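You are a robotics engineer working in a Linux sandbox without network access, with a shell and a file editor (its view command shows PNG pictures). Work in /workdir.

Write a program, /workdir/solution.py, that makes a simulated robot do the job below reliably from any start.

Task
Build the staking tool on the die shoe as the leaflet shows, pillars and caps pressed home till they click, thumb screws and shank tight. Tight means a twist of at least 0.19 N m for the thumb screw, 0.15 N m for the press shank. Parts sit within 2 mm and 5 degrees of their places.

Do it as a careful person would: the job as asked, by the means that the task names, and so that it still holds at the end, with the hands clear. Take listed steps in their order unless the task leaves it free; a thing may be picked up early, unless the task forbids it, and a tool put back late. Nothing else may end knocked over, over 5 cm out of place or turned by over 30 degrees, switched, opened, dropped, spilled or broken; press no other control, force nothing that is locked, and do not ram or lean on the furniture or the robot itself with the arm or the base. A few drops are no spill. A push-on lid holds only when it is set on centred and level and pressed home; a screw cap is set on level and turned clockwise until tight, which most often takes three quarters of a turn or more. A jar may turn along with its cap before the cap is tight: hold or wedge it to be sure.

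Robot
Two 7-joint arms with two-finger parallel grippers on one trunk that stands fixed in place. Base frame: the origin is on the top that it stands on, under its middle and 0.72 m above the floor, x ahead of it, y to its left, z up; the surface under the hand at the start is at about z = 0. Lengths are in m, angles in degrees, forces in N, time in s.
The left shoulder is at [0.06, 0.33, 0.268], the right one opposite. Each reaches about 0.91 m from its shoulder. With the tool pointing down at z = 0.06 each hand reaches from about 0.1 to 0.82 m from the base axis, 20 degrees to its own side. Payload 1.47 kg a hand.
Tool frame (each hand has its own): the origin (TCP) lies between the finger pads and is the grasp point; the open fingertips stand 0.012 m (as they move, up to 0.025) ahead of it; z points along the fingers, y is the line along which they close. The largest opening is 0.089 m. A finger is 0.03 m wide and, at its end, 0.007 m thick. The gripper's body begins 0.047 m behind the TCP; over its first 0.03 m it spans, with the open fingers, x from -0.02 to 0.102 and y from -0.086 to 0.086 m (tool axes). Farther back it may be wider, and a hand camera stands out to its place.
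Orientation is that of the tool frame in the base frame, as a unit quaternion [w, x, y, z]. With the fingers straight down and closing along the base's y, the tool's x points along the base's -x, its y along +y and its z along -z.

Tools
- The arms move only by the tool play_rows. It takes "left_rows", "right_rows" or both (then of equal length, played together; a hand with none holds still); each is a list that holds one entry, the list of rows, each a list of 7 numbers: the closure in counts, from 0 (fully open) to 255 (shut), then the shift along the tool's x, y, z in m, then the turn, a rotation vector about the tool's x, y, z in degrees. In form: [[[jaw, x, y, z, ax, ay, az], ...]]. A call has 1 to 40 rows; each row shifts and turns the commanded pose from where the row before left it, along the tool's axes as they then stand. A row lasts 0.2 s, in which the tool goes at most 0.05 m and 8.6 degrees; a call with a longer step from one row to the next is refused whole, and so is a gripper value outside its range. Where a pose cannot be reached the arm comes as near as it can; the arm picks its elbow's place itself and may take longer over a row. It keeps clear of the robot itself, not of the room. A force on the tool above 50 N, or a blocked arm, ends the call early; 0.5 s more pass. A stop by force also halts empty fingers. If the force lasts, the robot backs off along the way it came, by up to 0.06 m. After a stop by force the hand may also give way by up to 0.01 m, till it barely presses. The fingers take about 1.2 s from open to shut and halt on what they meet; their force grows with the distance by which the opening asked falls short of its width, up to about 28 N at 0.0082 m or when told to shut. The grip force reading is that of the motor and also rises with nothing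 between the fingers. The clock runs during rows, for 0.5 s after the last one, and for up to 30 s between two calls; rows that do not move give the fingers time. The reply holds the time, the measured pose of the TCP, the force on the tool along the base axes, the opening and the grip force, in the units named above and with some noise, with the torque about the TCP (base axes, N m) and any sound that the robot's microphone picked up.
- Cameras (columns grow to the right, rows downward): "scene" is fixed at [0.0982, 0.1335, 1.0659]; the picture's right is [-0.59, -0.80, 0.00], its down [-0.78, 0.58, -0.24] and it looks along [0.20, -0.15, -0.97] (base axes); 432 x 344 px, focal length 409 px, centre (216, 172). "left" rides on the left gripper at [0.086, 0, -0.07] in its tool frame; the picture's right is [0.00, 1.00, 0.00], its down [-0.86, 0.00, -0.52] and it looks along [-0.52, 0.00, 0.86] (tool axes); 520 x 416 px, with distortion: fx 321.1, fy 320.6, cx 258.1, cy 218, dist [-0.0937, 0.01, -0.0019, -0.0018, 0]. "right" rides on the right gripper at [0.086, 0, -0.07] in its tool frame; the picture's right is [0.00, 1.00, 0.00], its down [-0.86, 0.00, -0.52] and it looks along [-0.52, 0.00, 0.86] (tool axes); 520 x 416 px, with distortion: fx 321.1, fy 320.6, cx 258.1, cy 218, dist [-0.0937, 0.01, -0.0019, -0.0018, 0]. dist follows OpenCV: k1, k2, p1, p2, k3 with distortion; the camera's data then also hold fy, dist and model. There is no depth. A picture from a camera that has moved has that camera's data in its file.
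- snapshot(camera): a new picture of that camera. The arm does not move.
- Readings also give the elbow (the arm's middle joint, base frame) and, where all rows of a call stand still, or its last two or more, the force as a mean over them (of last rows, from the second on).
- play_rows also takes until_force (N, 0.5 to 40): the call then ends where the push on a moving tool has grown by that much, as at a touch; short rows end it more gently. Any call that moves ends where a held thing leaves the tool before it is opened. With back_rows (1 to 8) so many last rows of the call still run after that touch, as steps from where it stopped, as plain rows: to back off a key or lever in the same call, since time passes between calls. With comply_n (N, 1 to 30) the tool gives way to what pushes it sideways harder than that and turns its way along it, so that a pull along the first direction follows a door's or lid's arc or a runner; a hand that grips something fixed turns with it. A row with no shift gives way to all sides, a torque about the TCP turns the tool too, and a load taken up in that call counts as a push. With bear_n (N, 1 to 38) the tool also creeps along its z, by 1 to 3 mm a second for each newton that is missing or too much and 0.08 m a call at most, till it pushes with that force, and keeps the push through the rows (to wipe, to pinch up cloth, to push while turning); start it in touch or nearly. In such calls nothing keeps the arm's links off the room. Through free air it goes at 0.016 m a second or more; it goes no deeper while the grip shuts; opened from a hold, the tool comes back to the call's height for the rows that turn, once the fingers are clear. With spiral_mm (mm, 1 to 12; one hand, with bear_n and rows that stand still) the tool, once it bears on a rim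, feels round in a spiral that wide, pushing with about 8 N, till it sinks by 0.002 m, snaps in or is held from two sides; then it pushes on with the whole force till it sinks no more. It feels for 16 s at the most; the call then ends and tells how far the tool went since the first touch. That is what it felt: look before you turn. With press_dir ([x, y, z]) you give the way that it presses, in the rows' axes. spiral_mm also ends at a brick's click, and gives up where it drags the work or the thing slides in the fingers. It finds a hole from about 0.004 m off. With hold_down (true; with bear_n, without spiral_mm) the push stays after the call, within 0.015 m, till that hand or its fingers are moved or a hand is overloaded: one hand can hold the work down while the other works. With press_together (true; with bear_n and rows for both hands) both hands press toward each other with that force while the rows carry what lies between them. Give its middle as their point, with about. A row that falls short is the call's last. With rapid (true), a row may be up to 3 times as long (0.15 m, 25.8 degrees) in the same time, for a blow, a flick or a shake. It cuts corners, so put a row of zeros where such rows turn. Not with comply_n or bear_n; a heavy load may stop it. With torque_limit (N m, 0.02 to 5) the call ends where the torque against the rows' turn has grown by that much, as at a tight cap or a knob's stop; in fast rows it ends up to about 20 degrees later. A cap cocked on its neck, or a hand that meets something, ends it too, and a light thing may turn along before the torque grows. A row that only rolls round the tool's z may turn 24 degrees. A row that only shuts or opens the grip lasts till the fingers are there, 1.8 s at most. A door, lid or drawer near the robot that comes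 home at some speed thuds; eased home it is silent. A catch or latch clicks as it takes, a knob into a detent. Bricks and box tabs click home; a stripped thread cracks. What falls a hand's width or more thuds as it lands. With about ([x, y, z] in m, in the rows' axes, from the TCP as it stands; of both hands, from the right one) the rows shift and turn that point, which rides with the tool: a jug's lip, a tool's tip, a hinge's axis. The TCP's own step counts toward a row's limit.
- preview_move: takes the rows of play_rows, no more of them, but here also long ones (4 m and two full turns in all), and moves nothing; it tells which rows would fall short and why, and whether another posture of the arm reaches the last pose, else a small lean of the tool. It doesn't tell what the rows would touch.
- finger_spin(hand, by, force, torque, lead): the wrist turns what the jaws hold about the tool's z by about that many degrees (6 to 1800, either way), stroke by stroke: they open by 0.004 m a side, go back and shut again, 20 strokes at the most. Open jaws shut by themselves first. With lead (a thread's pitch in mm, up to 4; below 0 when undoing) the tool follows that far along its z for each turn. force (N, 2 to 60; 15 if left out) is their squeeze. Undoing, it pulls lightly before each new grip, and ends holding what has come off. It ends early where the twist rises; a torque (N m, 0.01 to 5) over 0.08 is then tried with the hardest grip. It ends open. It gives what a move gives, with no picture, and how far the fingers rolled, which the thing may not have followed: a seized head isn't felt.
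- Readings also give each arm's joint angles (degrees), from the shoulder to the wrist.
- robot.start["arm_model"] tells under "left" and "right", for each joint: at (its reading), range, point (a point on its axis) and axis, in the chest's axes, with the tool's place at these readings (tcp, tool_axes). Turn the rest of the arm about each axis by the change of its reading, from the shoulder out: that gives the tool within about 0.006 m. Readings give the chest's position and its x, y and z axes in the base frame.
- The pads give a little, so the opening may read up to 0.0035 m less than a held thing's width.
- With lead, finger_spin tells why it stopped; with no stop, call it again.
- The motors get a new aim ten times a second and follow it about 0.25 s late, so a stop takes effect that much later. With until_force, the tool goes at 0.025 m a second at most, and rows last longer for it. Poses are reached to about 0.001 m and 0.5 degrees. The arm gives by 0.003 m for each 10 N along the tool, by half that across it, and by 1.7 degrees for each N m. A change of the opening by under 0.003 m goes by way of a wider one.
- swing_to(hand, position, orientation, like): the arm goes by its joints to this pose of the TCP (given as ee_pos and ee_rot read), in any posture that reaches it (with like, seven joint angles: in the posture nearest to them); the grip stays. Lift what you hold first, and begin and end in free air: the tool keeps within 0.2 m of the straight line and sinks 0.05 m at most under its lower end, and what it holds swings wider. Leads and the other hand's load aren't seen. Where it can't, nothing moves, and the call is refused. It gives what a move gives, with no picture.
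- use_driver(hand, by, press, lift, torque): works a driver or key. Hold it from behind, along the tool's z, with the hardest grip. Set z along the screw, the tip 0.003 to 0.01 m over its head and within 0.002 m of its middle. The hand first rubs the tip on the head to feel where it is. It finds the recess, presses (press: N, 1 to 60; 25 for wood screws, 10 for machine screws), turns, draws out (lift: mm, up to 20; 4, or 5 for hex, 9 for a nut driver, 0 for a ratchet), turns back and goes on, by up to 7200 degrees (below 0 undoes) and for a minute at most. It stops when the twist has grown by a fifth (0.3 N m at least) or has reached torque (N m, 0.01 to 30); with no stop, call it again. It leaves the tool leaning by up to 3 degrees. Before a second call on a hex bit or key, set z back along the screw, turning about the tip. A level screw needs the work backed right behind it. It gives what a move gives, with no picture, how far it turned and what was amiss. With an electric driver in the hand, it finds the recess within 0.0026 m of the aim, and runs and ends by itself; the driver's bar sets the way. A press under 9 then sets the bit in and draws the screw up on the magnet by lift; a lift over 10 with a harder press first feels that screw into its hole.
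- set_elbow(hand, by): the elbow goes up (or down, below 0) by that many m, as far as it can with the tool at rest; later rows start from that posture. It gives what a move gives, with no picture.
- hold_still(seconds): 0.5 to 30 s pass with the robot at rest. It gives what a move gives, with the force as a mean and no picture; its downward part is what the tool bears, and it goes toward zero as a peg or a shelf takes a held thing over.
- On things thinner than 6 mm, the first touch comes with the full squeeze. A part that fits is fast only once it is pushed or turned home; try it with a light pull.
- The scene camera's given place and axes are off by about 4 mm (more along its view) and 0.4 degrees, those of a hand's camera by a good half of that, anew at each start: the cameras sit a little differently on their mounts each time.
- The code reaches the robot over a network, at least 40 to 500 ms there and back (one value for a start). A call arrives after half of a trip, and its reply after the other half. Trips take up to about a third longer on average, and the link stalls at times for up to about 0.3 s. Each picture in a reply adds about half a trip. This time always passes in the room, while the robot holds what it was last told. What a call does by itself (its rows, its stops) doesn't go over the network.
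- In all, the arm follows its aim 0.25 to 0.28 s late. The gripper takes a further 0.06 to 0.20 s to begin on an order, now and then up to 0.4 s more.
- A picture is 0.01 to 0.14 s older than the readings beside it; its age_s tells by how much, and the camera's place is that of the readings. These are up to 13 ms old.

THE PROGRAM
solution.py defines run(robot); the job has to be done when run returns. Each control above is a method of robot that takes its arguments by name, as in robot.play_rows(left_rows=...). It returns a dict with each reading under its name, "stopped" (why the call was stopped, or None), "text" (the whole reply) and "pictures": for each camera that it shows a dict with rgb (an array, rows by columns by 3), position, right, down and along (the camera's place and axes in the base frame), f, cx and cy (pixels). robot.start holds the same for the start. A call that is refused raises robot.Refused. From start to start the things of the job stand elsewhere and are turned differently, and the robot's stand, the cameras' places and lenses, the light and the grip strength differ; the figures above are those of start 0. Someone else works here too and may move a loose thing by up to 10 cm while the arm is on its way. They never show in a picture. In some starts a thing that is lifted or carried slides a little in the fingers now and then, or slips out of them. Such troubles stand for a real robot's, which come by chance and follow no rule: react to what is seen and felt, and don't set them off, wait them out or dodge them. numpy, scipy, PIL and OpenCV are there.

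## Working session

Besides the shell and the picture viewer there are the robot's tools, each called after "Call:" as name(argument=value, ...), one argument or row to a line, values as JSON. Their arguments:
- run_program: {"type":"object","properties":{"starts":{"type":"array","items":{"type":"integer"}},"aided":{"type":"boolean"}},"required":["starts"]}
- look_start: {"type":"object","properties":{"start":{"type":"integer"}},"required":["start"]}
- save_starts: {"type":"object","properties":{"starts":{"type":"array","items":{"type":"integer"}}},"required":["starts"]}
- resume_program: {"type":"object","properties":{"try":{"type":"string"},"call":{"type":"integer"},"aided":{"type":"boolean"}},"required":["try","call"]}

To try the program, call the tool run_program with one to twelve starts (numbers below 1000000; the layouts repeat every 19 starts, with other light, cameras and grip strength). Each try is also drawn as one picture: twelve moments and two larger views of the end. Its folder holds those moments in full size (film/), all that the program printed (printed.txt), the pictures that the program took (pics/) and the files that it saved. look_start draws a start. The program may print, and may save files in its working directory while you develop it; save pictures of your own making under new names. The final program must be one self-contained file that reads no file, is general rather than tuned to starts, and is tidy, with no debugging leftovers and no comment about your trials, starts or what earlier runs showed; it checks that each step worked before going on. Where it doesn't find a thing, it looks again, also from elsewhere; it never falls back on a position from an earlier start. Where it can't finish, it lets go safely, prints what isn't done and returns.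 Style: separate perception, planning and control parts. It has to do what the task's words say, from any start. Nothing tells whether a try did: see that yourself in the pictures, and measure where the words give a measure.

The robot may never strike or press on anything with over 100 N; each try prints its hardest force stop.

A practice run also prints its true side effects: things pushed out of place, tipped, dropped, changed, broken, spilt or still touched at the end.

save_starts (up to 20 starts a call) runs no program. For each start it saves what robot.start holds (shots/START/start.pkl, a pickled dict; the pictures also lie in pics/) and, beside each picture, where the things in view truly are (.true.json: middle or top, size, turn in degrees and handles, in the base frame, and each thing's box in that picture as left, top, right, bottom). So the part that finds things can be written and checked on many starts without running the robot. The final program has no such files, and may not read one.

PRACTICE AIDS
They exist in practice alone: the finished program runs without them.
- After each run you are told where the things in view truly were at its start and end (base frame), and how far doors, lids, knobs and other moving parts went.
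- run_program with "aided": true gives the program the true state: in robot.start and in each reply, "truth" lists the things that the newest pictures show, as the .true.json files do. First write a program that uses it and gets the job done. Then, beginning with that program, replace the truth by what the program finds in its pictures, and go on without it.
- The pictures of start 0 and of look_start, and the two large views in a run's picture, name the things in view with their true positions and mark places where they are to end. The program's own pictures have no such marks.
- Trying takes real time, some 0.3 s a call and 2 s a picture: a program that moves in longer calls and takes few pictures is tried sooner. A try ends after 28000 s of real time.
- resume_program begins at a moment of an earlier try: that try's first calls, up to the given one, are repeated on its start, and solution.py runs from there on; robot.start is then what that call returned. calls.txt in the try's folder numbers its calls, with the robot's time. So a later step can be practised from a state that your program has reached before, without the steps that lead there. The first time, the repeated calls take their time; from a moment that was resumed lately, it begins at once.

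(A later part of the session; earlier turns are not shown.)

```bash
cd /workdir && wc -l dev/src/* && cat dev/src/30_plan.py
```

```text
    99 dev/src/00_head.py
   288 dev/src/10_shapes.py
   105 dev/src/15_body.py
   453 dev/src/20_vision.py
   174 dev/src/25_scene.py
   379 dev/src/30_plan.py
   163 dev/src/40_control.py
   480 dev/src/50_job.py
  2141 total



# ==================================================================================================
# Planning: grips
# ==================================================================================================

PAD_FRICTION = 12.0
ALL_AROUND = np.arange(0, 360, 15)
ROLLS = np.add.outer([0, 180], [0, -5, 5, -10, 10, -18, 18, -30, 30]).ravel()

# Where a part is to go: its frame, the turns about the vertical that are as good, the height of the
# surface around it, from how far above it may be let go, and whether it has to be held along its axis.
Berth = namedtuple("Berth", "frame yaws deck leeway axial")

# A way to hold a part: the tool in the part's frame, the part's width there, which of its twin frames
# it takes in the berth, how far above that the fingers are clear of the deck, and the length in touch.
Grip = namedtuple("Grip", "cost tool width twin drop extent")


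def shortage(value, enough):
    """A cost that is 0 while the value is enough, and 1 where it is down to nothing."""
    return np.maximum(1 - value / enough, 0) ** 2


def pinch_frames(part):
    """The part's frame, spun in each way that leaves it alike and its y axis about level. Most level first."""
    if isinstance(part.shape, Block):
        frames = part.frame @ part.shape.twins[:2]
    else:
        level = np.degrees(np.arctan2(part.frame[2, 1], part.frame[2, 0])) if abs(part.axis[2]) < 0.9999 else 0
        frames = part.frame @ turn(Z, level + (ALL_AROUND if abs(part.axis[2]) > 0.9 else ROLLS))
    return frames[np.abs(frames[:, 2, 1]) < 0.55]


def endwise(part):
    """A bar that stands in for a lying part that can be pinched from end to end, or None."""
    along, points = unit(part.axis * [1, 1, 0]), part.cloud()
    stations, floor = (points - part.position) @ along, points[:, 2].min()
    if isinstance(part.shape, Block) or abs(part.axis[2]) > 0.5 or np.ptp(stations) > FULL_OPENING - 15 * MM:
        return None
    ends = np.array([stations.min(), stations.max()])
    height = min(points[np.abs(stations - end) < 2 * MM, 2].max() for end in ends) - floor
    middle = part.position * [1, 1, 0] + ends.mean() * along + (floor + height / 2) * Z
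    bar = Block(part.shape.name, np.array([height, np.ptp(ends), height]) / MM, MOTLEY, FLAT)
    return Thing(bar, pose(np.column_stack([np.cross(along, Z), along, Z]), middle))


def grips_at_lean(shape, lying, berth, lean):
    """Grips with the tool turned this far from the part's axis, for the part lying in the given frame."""
    turned = turn(Y, lean) @ DOWN
    twin = min(shape.twins, key=lambda twin: (berth.frame @ twin @ turned)[2, 2].round(3))
    stands = np.array([lying, berth.frame @ twin])
    leans = np.degrees(np.arccos(np.clip(-(stands @ turned)[:, 2, 2], -1, 1)))
    if leans.max() > 95 or (berth.axial and leans[1] > 1):
        return []
    axes = turned[np.ix_([0, 2], [0, 2])]
    flank, halves = shape.flank[:, :2] @ axes, shape.flank[:, 2]
    offsets = [0] if berth.axial else np.arange(-30, 31, 2) * MM
    depths = np.arange(max(flank[:, 1].min(), -45 * MM), min(flank[:, 1].max(), 20 * MM) + 8 * MM, 0.7 * MM)
    tips = np.array(list(itertools.product(offsets, depths)))
    corners = np.array([[tips[:, 0] + side * 15 * MM, 0 * tips[:, 0], tips[:, 1]] for side in (-1, 1)]).swapaxes(1, 2)
    floors = lying[2, 3] - shape.depth_below(lying), berth.deck
    spare = [transform(stand @ turned, corners)[..., 2].min(axis=0) - floor for stand, floor in zip(stands, floors)]
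    drops = np.maximum(2.5 * MM - spare[1], 0)
    keep = (spare[0] > 0.4 * MM) & (drops <= berth.leeway + MM)
    tips, spare, drops = tips[keep], spare[0][keep], np.minimum(drops[keep], berth.leeway)

    behind = tips[:, 1:] - flank[:, 1]
    inside = np.minimum(PAD_HALF_WIDTH - np.abs(flank[:, 0] - tips[:, :1]), np.minimum(behind, PAD_LENGTH - behind))
    widest = ((inside > -2 * MM) * halves).max(axis=1, initial=0)
    touch = (inside > 0) & (halves > widest[:, None] - 0.6 * MM)
    shares = touch / np.maximum(touch.sum(axis=1, keepdims=True), 1)
    centres, bite = shares @ flank, (inside * touch).max(axis=1, initial=0)
    extent = np.sqrt(12 * np.maximum(shares @ (flank ** 2).sum(axis=1) - (centres ** 2).sum(axis=1), 1e-12))
    levels = (stands @ turned)[:, 2, [2, 0]] * [1, -1]
    lever = np.abs((shape.balance @ axes - centres) @ levels.T).max(axis=1)
    strain = shape.weight * lever / (PAD_FRICTION * extent / 4)
    costs = (((leans / 50) ** 2).sum() + 0.7 * (leans[1] > 1) + 4 * shortage(extent, 14 * MM) + 3 * shortage(bite, 10 * MM) + 4 * strain ** 2
             + 0.5 * ((centres[:, 0] - tips[:, 0]) / PAD_HALF_WIDTH) ** 2 + 0.4 * shortage(spare, 4 * MM)
             + drops / 0.02 + 0.4 * (drops > 0) + (tips[:, 1] - flank[:, 1].min()) / 0.1)
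    costs[(extent < 4 * MM) | (bite < 1.5 * MM) | (strain > 0.8)] = np.inf
    order = np.argsort(costs)[:np.isfinite(costs).sum()]
    order = order[np.unique(np.round(tips[order] / (8 * MM, 5 * MM)), axis=0, return_index=True)[1]]
    return [Grip(costs[k], turned @ shift([tips[k, 0], 0, tips[k, 1] - tip_reach(2 * widest[k])]), 2 * widest[k],
                 twin, drops[k], extent[k]) for k in order]


def blindness(shape, berth, grip):
    """A cost for a part that swivels easily in a grip, and would do so along the camera's line of sight."""
    eye = origin(berth.frame @ grip.twin @ grip.tool @ CAMERA_IN_TOOL)
    steepness = unit(eye - origin(berth.frame) + shape.size[2] / 2 * Z)[2] ** 2
    return 0.1 * shape.size[2] / grip.extent * (1 - steepness) / (steepness + 0.1)


def grips(shape, lying, berth):
    """The grips that suit both where a part lies and its berth, best first."""
    found = [grip for lean in range(-180, 180, 15) for grip in grips_at_lean(shape, lying, berth, lean)]
    if abs(lying[2, 2]) < 0.99:
        found += [grip._replace(tool=grip.tool @ turn(Z, 180)) for grip in found]
    if berth.deck:
        found = [grip._replace(cost=grip.cost + blindness(shape, berth, grip)) for grip in found]
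    return (grip for grip in sorted(found, key=lambda grip: grip.cost)
            if gaps(grip.tool[None], hand_boxes(grip.width)[3:], shape.cloud)[0] > 5 * MM)


# ==================================================================================================
# Planning: poses and paths
# ==================================================================================================

FAR = 0.03
BOX_MARGINS = np.array([0, 1, 2, 5, 5, 5, 6, 6])[:, None, None] * np.array([[-MM], [MM]])
FINGER_GAPS = {7 * MM: 0, 4 * MM: 0.5, 2 * MM: 1.5}
HAND_HEIGHT, LOAD_HEIGHT = 0.11, 0.075
BLIND_HEIGHT, BLIND_REACH = 0.32, 0.56
AWKWARD = 4

Reach = namedtuple("Reach", "cost side frame posture opening")
Transfer = namedtuple("Transfer", "cost pick place grip drop")


def gaps(frames, boxes, points):
    """For each frame, how far the points stay from the boxes and their mirror images, up to FAR."""
    extremes = transform(frames, hand_corners(boxes).reshape(-1, 3)).reshape(-1, 3)
    points = points[((points > extremes.min(axis=0) - FAR) & (points < extremes.max(axis=0) + FAR)).all(axis=1)]
    x, y, z = np.moveaxis(np.float32((points - origin(frames)[:, None]) @ frames[:, :3, :3]), 2, 0).copy()
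    y = np.abs(y)
    least = np.full(len(frames), FAR)
    for (x0, y0, z0), (x1, y1, z1) in np.float32(boxes):
        beyond = functools.reduce(np.maximum, (x0 - x, x - x1, y0 - y, y - y1, z0 - z, z - z1))
        least = np.minimum(least, beyond.min(axis=1, initial=FAR))
    return least


def lowest(frames, boxes):
    return transform(frames, hand_corners(boxes).reshape(-1, 3))[..., 2].min(axis=-1)


class Surroundings:
    """What there is to keep clear of: firm things, loose parts, clutter, the table and the wall."""

    def __init__(self, scene, trunk, without=None):
        def cloud(things):
            return np.vstack([np.zeros((0, 3))] + [thing.cloud() for thing in things if thing is not without])

        self.firm = np.vstack([trunk, cloud(scene.fixtures + scene.built)])
        self.loose, self.clutter = cloud(scene.loose), scene.clutter.cloud()
        if without is not None:
            self.clutter = self.clutter[cKDTree(without.cloud()).query(self.clutter)[0] > 6 * MM]
        self.tree = cKDTree(np.vstack([self.firm, self.loose]))
        self.wall = max([leaflet.bounds()[1, 0] for leaflet in scene.all_of(LEAFLET)], default=BLIND_REACH)

    def hand_costs(self, frames, boxes, enough):
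        """The cost of having the hand at each frame, which is nil where it has enough room."""
        corners = transform(frames, hand_corners(boxes).reshape(-1, 3))
        costs = np.full(len(frames), np.inf)
        inside = np.flatnonzero((corners[..., 2] > 0.2 * MM).all(axis=1) & (corners[..., 0] < self.wall).all(axis=1))
        if len(inside):
            firm, loose, clutter = (gaps(frames[inside], boxes, points) for points in (self.firm, self.loose, self.clutter))
            costs[inside] = (2 * shortage(firm, enough) + 3 * shortage(loose, enough) + 2 * shortage(clutter, enough)
                             + np.where(firm < 0.3 * MM, np.inf, 0) + 4 * (loose < 0))
        return costs


class Planner:
    """Chooses arms, poses and paths."""

    def __init__(self, chains, scene):
        self.chains, self.scene = chains, scene
        self.trunk = np.vstack([solid.cloud(7 * MM) for solid in trunk_solids(chain.shoulder for chain in chains.values())])
        self.parks = {side: self._beside_shoulder(side, (0.2, 0.45, 0.08), 150) for side in chains}
        self.readies = {side: self._beside_shoulder(side, (0.36, 0, 0.05), 150) for side in chains}
        self.other_arms = {side: cKDTree(self._parked_axis(other)) for side, other in itertools.permutations(chains)}
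        self.failed = []

    def _beside_shoulder(self, side, offset, yaw):
        chain = self.chains[side]
        outward = np.sign(chain.shoulder[1])
        frame = shift(chain.shoulder + np.multiply(offset, [1, outward, 1])) @ turn(Z, yaw * outward) @ DOWN
        return Reach(0, side, frame, chain.solve(frame[None], chain.upright(frame[None]))[0][0], FULL_OPENING)

    def _parked_axis(self, side):
        """Points along the middle of a parked arm, from the table on."""
        spine = self.chains[side].spine(self.parks[side].posture)
        return np.linspace(np.vstack([spine[0] * [1, 1, 0], spine[:-1]]), spine, 12).reshape(-1, 3)

    def _arm_costs(self, side, postures, surroundings):
        """The cost of each posture for coming near a joint's limit, full stretch, the robot itself or the room."""
        chain, other = self.chains[side], self.other_arms[side]
        slack = np.degrees(np.minimum(postures - chain.limits[:, 0], chain.limits[:, 1] - postures))
        spine, eye = chain.spine(postures), origin(chain.forward(postures)[0] @ CAMERA_IN_TOOL)
        points = np.linspace(spine[:, :-1], spine[:, 1:], 7)
        upper_arm, points = points[:, :, 0], points[:, :, 1:]
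        distances = [surroundings.tree.query(points, distance_upper_bound=0.12)[0], points[..., 2], surroundings.wall - points[..., 0]]
        room = np.min([(np.min(distances, axis=(0, 1)) - chain.LINK_RADII[1:]).min(axis=1),
                       (other.query(points)[0].min(axis=0) - [0.185, 0.165, 0.16]).min(axis=1),
                       other.query(eye)[0] - 0.125, np.linalg.norm(upper_arm - eye, axis=2).min(axis=0) - 0.11], axis=0)
        costs = (2 * shortage(slack, 25).sum(axis=1) + shortage(np.abs(postures[:, 5]), 0.35) + 3 * shortage(room, 0.05)
                 + 4 * shortage(postures[:, 3] - chain.STRAIGHT_ELBOW, 0.8)
                 + 0.05 * (postures[:, [2, 4, 6]] ** 2).sum(axis=1) + 0.3 * np.maximum(postures[:, 1], 0) ** 2)
        return np.where((slack.min(axis=1) < 3) | (room < 3 * MM), np.inf, costs)

    def _best_reach(self, side, frames, costs, openings, surroundings, start=None):
        """The cheapest of these frames for an arm, with its way from a start posture counted, if any."""
        keep = np.argsort(costs)[:min(np.isfinite(costs).sum(), 48)]
        if not len(keep):
            return Reach(np.inf, side, None, None, None)
        chain = self.chains[side]
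        postures, solved = chain.solve(frames[keep], chain.upright(frames[keep]))
        strains = np.where(solved, self._arm_costs(side, postures, surroundings), np.inf)
        if solved.any() and (costs[keep] + strains).min() > costs.min() + 2:
            again = np.flatnonzero(solved)[:12].repeat(2)
            swung, solved = chain.solve(frames[keep[again]], postures[again] + np.resize(chain.ELBOW_SWINGS, (len(again), 7)))
            keep, postures = np.r_[keep, keep[again]], np.r_[postures, swung]
            strains = np.r_[strains, np.where(solved, self._arm_costs(side, swung, surroundings) + 0.5, np.inf)]
        frames, costs = frames[keep], costs[keep] + strains
        if start is not None:
            costs += 0.15 * np.abs(postures - start).max(axis=1)
        for failed in self.failed:
            if failed.side == side:
                alike = np.abs(frames - failed.frame)[:, :3] < [0.3, 0.3, 0.3, 0.03]
                costs += 3 * alike.all(axis=(1, 2)) + alike[..., 3].all(axis=1)
        best = costs.argmin()
        return Reach(costs[best], side, frames[best], postures[best], openings[keep[best]])

    @staticmethod
    def _finger_costs(frames, width, surroundings):
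        """The cost of standing at each frame with the fingers open about this width, and that opening."""
        costs, openings = np.full(len(frames), np.inf), np.zeros(len(frames))
        for gap, penalty in FINGER_GAPS.items():
            if costs.min() > penalty + 0.3:
                boxes = hand_boxes(width + 2 * gap) + BOX_MARGINS
                boxes[0, 0, 1], boxes[0, 1, 2] = width / 2, tip_reach(width)
                trial = penalty + surroundings.hand_costs(frames, boxes, 6 * MM)
                costs, openings = np.minimum(trial, costs), np.where(trial < costs, width + 2 * gap, openings)
        return costs, openings

    def _places(self, berth, grip, width, surroundings):
        """The tool's frames for letting go in the berth, their costs and openings, and their heights above it."""
        drops = np.unique(np.minimum(grip.drop + np.array([0, 5, 10]) * MM, berth.leeway))
        yaws, drops = np.array(list(itertools.product(berth.yaws, drops))).T
        frames = shift(origin(berth.frame) + np.outer(drops, Z)) @ turn(Z, yaws) @ pose(berth.frame[:3, :3]) @ grip.twin @ grip.tool
        costs, openings = self._finger_costs(frames, width, surroundings)
        return frames, costs + (drops - grip.drop) / 0.01, openings

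    def transfer(self, part, berth, active, stands_for=None):
        """The best way to take a part to a berth, or None. The arm that is active is slightly preferred."""
        surroundings, pinches = Surroundings(self.scene, self.trunk, without=stands_for or part), pinch_frames(part)
        best = Transfer(np.inf, None, None, None, None)
        for grip in itertools.islice(grips(part.shape, pinches[0], berth), 200) if len(pinches) else ():
            if grip.cost + 0.8 > best.cost:
                break
            self.scene.keep_alive()
            picks = pinches @ grip.tool
            costs, openings = self._finger_costs(picks, part.shape.size[1], surroundings)
            costs += 4 * picks[:, 2, 1] ** 2
            if grip.cost + costs.min() + 0.3 > best.cost or np.isinf(costs.min()):
                continue
            places = self._places(berth, grip, part.shape.size[1], surroundings)
            for side in self.chains:
                pick = self._best_reach(side, picks, costs, openings, surroundings)
                if grip.cost + pick.cost + places[1].min() < best.cost:
                    place = self._best_reach(side, *places, surroundings, start=pick.posture)
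                    cost = grip.cost + pick.cost + place.cost + 0.2 * (side != active)
                    if cost < best.cost and self.route(pick, place, Thing(part.shape, inverse(grip.tool))):
                        drop = (place.frame @ inverse(grip.tool))[2, 3] - berth.frame[2, 3]
                        best = Transfer(cost, pick, place, grip, drop)
        return best if best.pick else None

    def free_berths(self, shape, rest, near):
        """Berths on the open mat for a shape at this rest, the roomiest and nearest first."""
        surroundings, grid = Surroundings(self.scene, self.trunk), Grid([(0.24, -0.5), (0.48, 0.5)], 0.02)
        spots = grid.points(np.argwhere(np.ones(grid.size)), 0)
        obstacles = np.vstack([surroundings.firm, surroundings.loose, surroundings.clutter])
        room = cKDTree(obstacles[:, :2]).query(spots[:, :2])[0]
        costs = 6 * shortage(room, 0.08 + shape.size[0] / 2) + np.linalg.norm(spots[:, :2] - near[:2], axis=1)
        for _ in range(3):
            spot = spots[costs.argmin()]
            costs[np.linalg.norm(spots - spot, axis=1) < 0.1] = np.inf
            yield Berth(shift(spot + shape.depth_below(rest) * Z) @ rest, ALL_AROUND, 0, 10 * MM, False)

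    def restaging(self, part, active):
        """A transfer of a part to the open mat, upright unless that is much harder, or None."""
        def to_mat(held, rest):
            berths = itertools.islice(self.free_berths(held.shape, rest, part.position), 2)
            return next(filter(None, (self.transfer(held, berth, active, part) for berth in berths)), None)

        plans = [to_mat(part, rest) for rest in part.shape.staging_rests()]
        bar = endwise(part) if all(plan is None or plan.pick.cost > AWKWARD for plan in plans) else None
        if bar and (plan := to_mat(bar, np.eye(4))):
            plans.append(plan._replace(grip=plan.grip._replace(tool=inverse(pinch_frames(part)[0]) @ plan.pick.frame)))
        ranked = [(plan.cost + 6 * number, plan) for number, plan in enumerate(plans) if plan]
        return min(ranked, key=lambda pair: pair[0])[1] if ranked else None

    def put_down(self, load, side, near):
        """A reach for letting go of the load on the open mat, upright if the grip allows, or None."""
        surroundings, width = Surroundings(self.scene, self.trunk), np.ptp(load.bounds()[:, 1])
        for rest in load.shape.staging_rests():
            for berth, twin in itertools.product(self.free_berths(load.shape, rest, near), load.shape.twins):
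                grip = Grip(0, inverse(load.frame), None, twin, 0, None)
                reach = self._best_reach(side, *self._places(berth, grip, width, surroundings), surroundings)
                if np.isfinite(reach.cost):
                    return reach
        return None

    def above(self, thing, reach, opening, postures):
        """A reach straight down onto a thing, with the fingertips this far below its top."""
        surroundings = Surroundings(self.scene, self.trunk, without=thing)
        height = thing.bounds()[1, 2] - reach + tip_reach(opening)
        frames = shift([*thing.position[:2], height]) @ turn(Z, ALL_AROUND) @ DOWN
        costs = surroundings.hand_costs(frames, hand_boxes(opening) + BOX_MARGINS, 6 * MM)
        return self._either_arm(frames, costs, opening, surroundings, postures)

    def _either_arm(self, frames, costs, opening, surroundings, postures):
        reaches = [self._best_reach(side, frames, costs, np.full(len(frames), opening), surroundings, posture)
                   for side, posture in postures.items()]
        best = min(reaches, key=lambda reach: reach.cost)
        return best if np.isfinite(best.cost) else None

    def view(self, point, distance, tilt, postures, seen_from=()):
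        """A reach from which a camera looks at a point, about this far from the vertical, or None.

        postures holds the arms that may be used. Directions from which it was seen already are avoided.
        """
        surroundings = Surroundings(self.scene, self.trunk)
        yaws, leans, distances = np.array(list(itertools.product(
            ALL_AROUND[::2], (-15, 0, 15, 31, 46), (distance, distance + 0.07)))).T
        cameras = shift(point) @ turn(Z, yaws) @ turn(Y, -leans) @ DOWN @ pose(CAMERA_IN_TOOL[:3, :3]) @ shift(np.outer(-distances, Z))
        frames, sights = cameras @ inverse(CAMERA_IN_TOOL), -cameras[:, :3, 2]
        boxes = hand_boxes(FULL_OPENING) + BOX_MARGINS
        rays = point + np.multiply.outer(np.arange(0.04, distance, 0.008), sights)
        hidden = (surroundings.tree.query(rays, distance_upper_bound=0.012)[0] < 0.012).any(axis=0)
        costs = (((np.degrees(np.arccos(sights[:, 2].clip(-1, 1))) - tilt) / 20) ** 2 + 12 * (distances - distance) + 3 * hidden
                 + sum(3 * shortage(np.linalg.norm(sights - unit(eye - point), axis=1), 0.9) for eye in seen_from))
        costs[lowest(frames, boxes) < HAND_HEIGHT - 0.01] = np.inf
        costs += surroundings.hand_costs(frames, boxes, 0.02)
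        return self._either_arm(frames, costs, FULL_OPENING, surroundings, postures)

    def route(self, start, goal, load=None):
        """Reaches through which to swing from above one pose to above another, or None.

        load is the thing in the hand, placed in the tool's frame.
        """
        surroundings = Surroundings(self.scene, self.trunk)
        direct = self._leg(start, goal, load, surroundings)
        if direct:
            return direct
        out = self._leg(start, self.readies[start.side]._replace(opening=goal.opening), load, surroundings)
        onward = out and self._leg(out[-1], goal, load, surroundings)
        return onward and out + onward

    def _leg(self, start, goal, load, surroundings):
        """The best way that keeps close to a straight swing by the joints. It may begin in a tight spot."""
        chain = self.chains[start.side]
        boxes = hand_boxes(goal.opening) + BOX_MARGINS
        floor = BLIND_HEIGHT if not self.scene.fixtures else LOAD_HEIGHT if load else HAND_HEIGHT
        if load:
            boxes = np.concatenate([boxes, [load.bounds()]])
        hops = np.ceil((np.abs(goal.posture - start.posture) / np.radians([50] * 6 + [130])).max())
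        best, least = None, np.inf
        for rise, tuck in sorted(itertools.product(np.arange(0, 0.26, 0.025), (0, 0.08, 0.16)), key=sum):
            if 8 * (rise + tuck) >= least:
                break
            keys = np.linspace(start.posture, goal.posture, 1 + int(max(hops, 3 if tuck else 1)))
            frames = chain.forward(keys)[0]
            frames[0], frames[-1] = start.frame, goal.frame
            frames[1:-1, :2, 3] -= tuck * unit(frames[1:-1, :2, 3] - chain.shoulder[:2])
            frames[:, 2, 3] += np.maximum(floor + rise - lowest(frames, boxes), 0)
            keys, solved = chain.solve(frames, keys)
            path = np.concatenate([np.linspace(a, b, 2 + int(np.abs(b - a).max() / 0.05)) for a, b in zip(keys, keys[1:])])
            tools = chain.forward(path)[0]
            if not solved.all() or lowest(tools, boxes).min() < floor - 0.015:
                continue
            strains = self._arm_costs(start.side, path, surroundings)
            cost = (8 * (rise + tuck) + 4 * surroundings.hand_costs(tools, boxes, 0.018).max()
                    + 0.3 * strains[np.isfinite(strains[:6]).argmax():].max())
            if cost < least:
                best, least = [goal._replace(frame=frame, posture=key) for frame, key in zip(frames, keys)], cost
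        return best
```

```bash
cd /workdir; cat dev/show.sh; cat dev/hook.py
```

```text
#!/bin/bash
# show.sh run [from] [to]
sed -n "${2:-1},${3:-9999}p" runs/$1/out.txt | sed -E 's/ +/ /g; s/\[ /[/g; s/ c[0-9]+\]/]/; s/ q\[[^]]*\]//g; s/est-true/e/; s/tilt 0\/0//' | cut -c1-${W:-170}
# ---- development tracing -------------------------------------------------------------------------
import sys, pickle, time, traceback, os, resource
np.set_printoptions(precision=1, suppress=True, linewidth=200)
_J = {}


class Rec:
    def __init__(s, robot):
        s._r = robot; s.start = robot.start; s.Refused = robot.Refused; s.n = 0; s.t = 0; s.truth = []
        s._f = open('log.pkl', 'wb'); s._dump('start', {}, robot.start)

    def _dump(s, n, k, rep):
        pickle.dump((n, k, rep), s._f); s._f.flush()

    def __getattr__(s, n):
        f = getattr(s._r, n)

        def g(**k):
            try: rep = f(**k)
            except s.Refused as e: say('      REFUSED', n, e, np.array(k.get('position', 0)) * 1000, np.array(k.get('like', 0)), 'from', np.degrees(_J['job'].cell.arms[k.get('hand', 'left')].posture)); raise
            s.n += 1; s.t = rep.get('time_s', s.t); out = dict(rep)
            if n == 'snapshot':
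                s.truth = rep.get('truth', []); j = _J['job']; sc = j.scene
                out['state'] = dict(things=[(t.shape.name, t.frame.copy(), kind) for kind in ('fixtures', 'built', 'loose') for t in getattr(sc, kind)],
                                    cams={a.side: (a.camera.mount.copy(), a.camera.bias.copy()) for a in j.cell.arms.values()},
                                    clutter=np.packbits(sc.clutter.full), load=j.load and (j.load.shape.name, j.load.frame.copy()))
            if rep.get('heard'): say('      heard', rep['heard'])
            if any('out of reach' in key for key in rep): say('      OUT OF REACH', n)
            if n == 'finger_spin': say('      spin', k['by'], rep['stopped'], rep.get('fingers rolled'), 'z %.1f' % (rep[k['hand'] + '_ee_pos'][2] * 1000), 'w', rep[k['hand'] + '_opening'])
            s._dump(n, k, out); return rep
        return g


def say(*a):
    r = _J['rec']; print('[%d %.0fs c%.0f]' % (r.n, r.t, time.process_time()), *a)


def _vs(shape, frame):
    ts = [t for t in _J['rec'].truth if t['name'] == shape.name]
    if not ts: return ''
    t = min(ts, key=lambda t: np.linalg.norm(np.array(t['centre']) - origin(frame)))
    return 'est-true %s tilt %.0f/%s' % ((origin(frame) - t['centre']) * 1000, angle_between(frame[:3, 2], Z), t['tilt'])


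def _wrap(cls, name, show):
    f = getattr(cls, name)

    def g(*a, **k):
        r = f(*a, **k)
        try: text = show(r, *a, **k)
        except Exception as e: text = 'show failed %r' % e
        if text: say('   ', name, text)
        return r
    setattr(cls, name, g)


def _reach(r): return '%s c%.1f lean%.0f op%.0f q%s' % (r.side[0], r.cost, angle_between(r.frame[:3, 2], -Z), r.opening * 1000, np.degrees(r.posture).round().astype(int))
def _th(t): return '%s%s t%.0f' % (t.shape.name.split()[-1], (t.position[:3] * 1000).round().astype(int), angle_between(t.axis, Z))
_wrap(Scene, 'find_fixtures', lambda r, s, v: ' '.join(_th(t) + ' y%.1f' % np.degrees(np.arctan2(t.frame[1, 0], t.frame[0, 0])) for t in s.fixtures))
_wrap(Scene, 'calibrate', lambda r, s, v: ' '.join(_th(t) for t in s.fixtures) + str([np.r_[twist_between(np.eye(4), a.camera.mount), a.camera.bias] * np.repeat([1000, 57.3, 1000], 3) for a in _J['job'].cell.arms.values()]))
_wrap(Scene, 'take_stock', lambda r, s, v, w, reg: '%d views: ' % len(v) + ' '.join(_th(t) for t in s.loose if t.shape in w))
_wrap(Scene, 'relocate', lambda r, s, p, v: '%s moved %s %s' % (_th(p), r and round(r * 1000, 1), _vs(p.shape, p.frame)))
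_wrap(Scene, 'settle', lambda r, s, t, v, f, reach: '%s m%.2f q%.2f d%s r%.1f %s' % (t.shape.name.split()[-1], r.merit, r.quality, (origin(r.frame) - t.position) * 1000, angle_between(r.frame[:3, 2], t.axis), _vs(t.shape, r.frame)))
_wrap(Scene, 'track', lambda r, s, t, v, f: '%s q%.2f d%s r%.1f %s' % (t.shape.name.split()[-1], r.quality, (origin(r.frame) - t.position) * 1000, angle_between(r.frame[:3, 2], t.axis), _vs(t.shape, r.frame)))
_wrap(Planner, 'transfer', lambda r, s, p, b, a, *x: r and 'cost %.1f grip c%.1f tip%s drop%.1f | %s | %s' % (r.cost, r.grip.cost, transform(r.grip.tool, tip_reach(r.grip.width) * Z[None])[0][[0, 2]] * 1000, r.drop * 1000, _reach(r.pick), _reach(r.place)) or 'NONE')
_wrap(Job, 'pick', lambda r, s, p, plan: 'opening %.1f of %.1f' % (s.cell.arm.opening * 1000, plan.grip.width * 1000))
_wrap(Arm, 'push', lambda r, s, goal, *a: 'touched %s short by %.1f F%s' % (r, (s.aim[2, 3] - goal[2, 3]) * 1000, np.array(s._reading('force'))))
_wrap(Job, 'insert', lambda r, *a: 'height %.1f' % (r * 1000))
_wrap(Job, 'press', lambda r, s, p, f, *a: 'force %s ok %s height %.1f' % (f, r, (s.cell.arm.frame[2, 3] - 0.03 - tip_reach(s.cell.arm.opening) - p.bounds()[1, 2]) * 1000))
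_wrap(Job, 'measure_backing', lambda r, s: 'off %.1f' % (r * 1000))


def _resume(robot):
    """RESUME = (run, call, tasks done): the job as it stood at that call of that run"""
    run, call, done = RESUME
    log = []
    with open('/workdir/runs/%s/log.pkl' % run, 'rb') as f:
        while len(log) <= call: log.append(pickle.load(f))
    start = dict(log[0][2]); start.update({k: v for k, v in robot.start.items() if k != 'pictures'})
    start['arm_model'], start['chest position'] = log[0][2]['arm_model'], log[0][2]['chest position']
    rec = _J['rec'] = Rec(type('R', (), {'start': start, 'Refused': robot.Refused, '__getattr__': lambda s, n: getattr(robot, n)})())
    job = _J['job'] = Job(rec)
    for n, k, r in log:
        if n == 'snapshot': job.cell.arms[k['camera']].camera.balance(r['pictures'][k['camera']]['rgb']); state = r['state']; job.cell.arm = job.cell.arms[k['camera']]
    shapes = {s.name: s for s in list(PARTS) + [SHOE, RACK, LEAFLET]}
    for n, f, kind in state['things']: getattr(job.scene, kind).append(Thing(shapes[n], f.copy()))
    for side, arm in job.cell.arms.items():
        arm.camera.mount, arm.camera.bias = state['cams'][side]
        arm._jaw = 255 if start[side + '_finger_force'] > 15 else int(255 * (1 - arm.opening / FULL_OPENING))
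    full = job.scene.clutter.full
    if 'clutter' in state: full[:] = np.unpackbits(state['clutter'])[:full.size].reshape(full.shape) > 0
    if state.get('load'): job.load = Thing(shapes[state['load'][0]], state['load'][1])
    for (task, step), thing in zip([t for t in job.tasks if t[0].__name__ == 'fit'], job.scene.built): job.fitted[step] = thing
    del job.tasks[:done]
    job.explore = lambda: None
    return job


def run(robot):
    real = sys.stdout
    sys.stdout = open('out.txt', 'w', buffering=1)
    if 'RESUME' in globals(): job = _resume(robot)
    else: _J['rec'] = Rec(robot); job = _J['job'] = Job(_J['rec'])
    try:
        globals().get('experiment', lambda job: job.run())(job)
    except Exception:
        traceback.print_exc(file=sys.stdout); traceback.print_exc(limit=-2, file=real)
    say('end; rss MB', resource.getrusage(resource.RUSAGE_SELF).ru_maxrss // 1024)
    sys.stdout = real
    print('left', len(job.tasks), 'troubles', open('out.txt').read().count('Trouble'))
```

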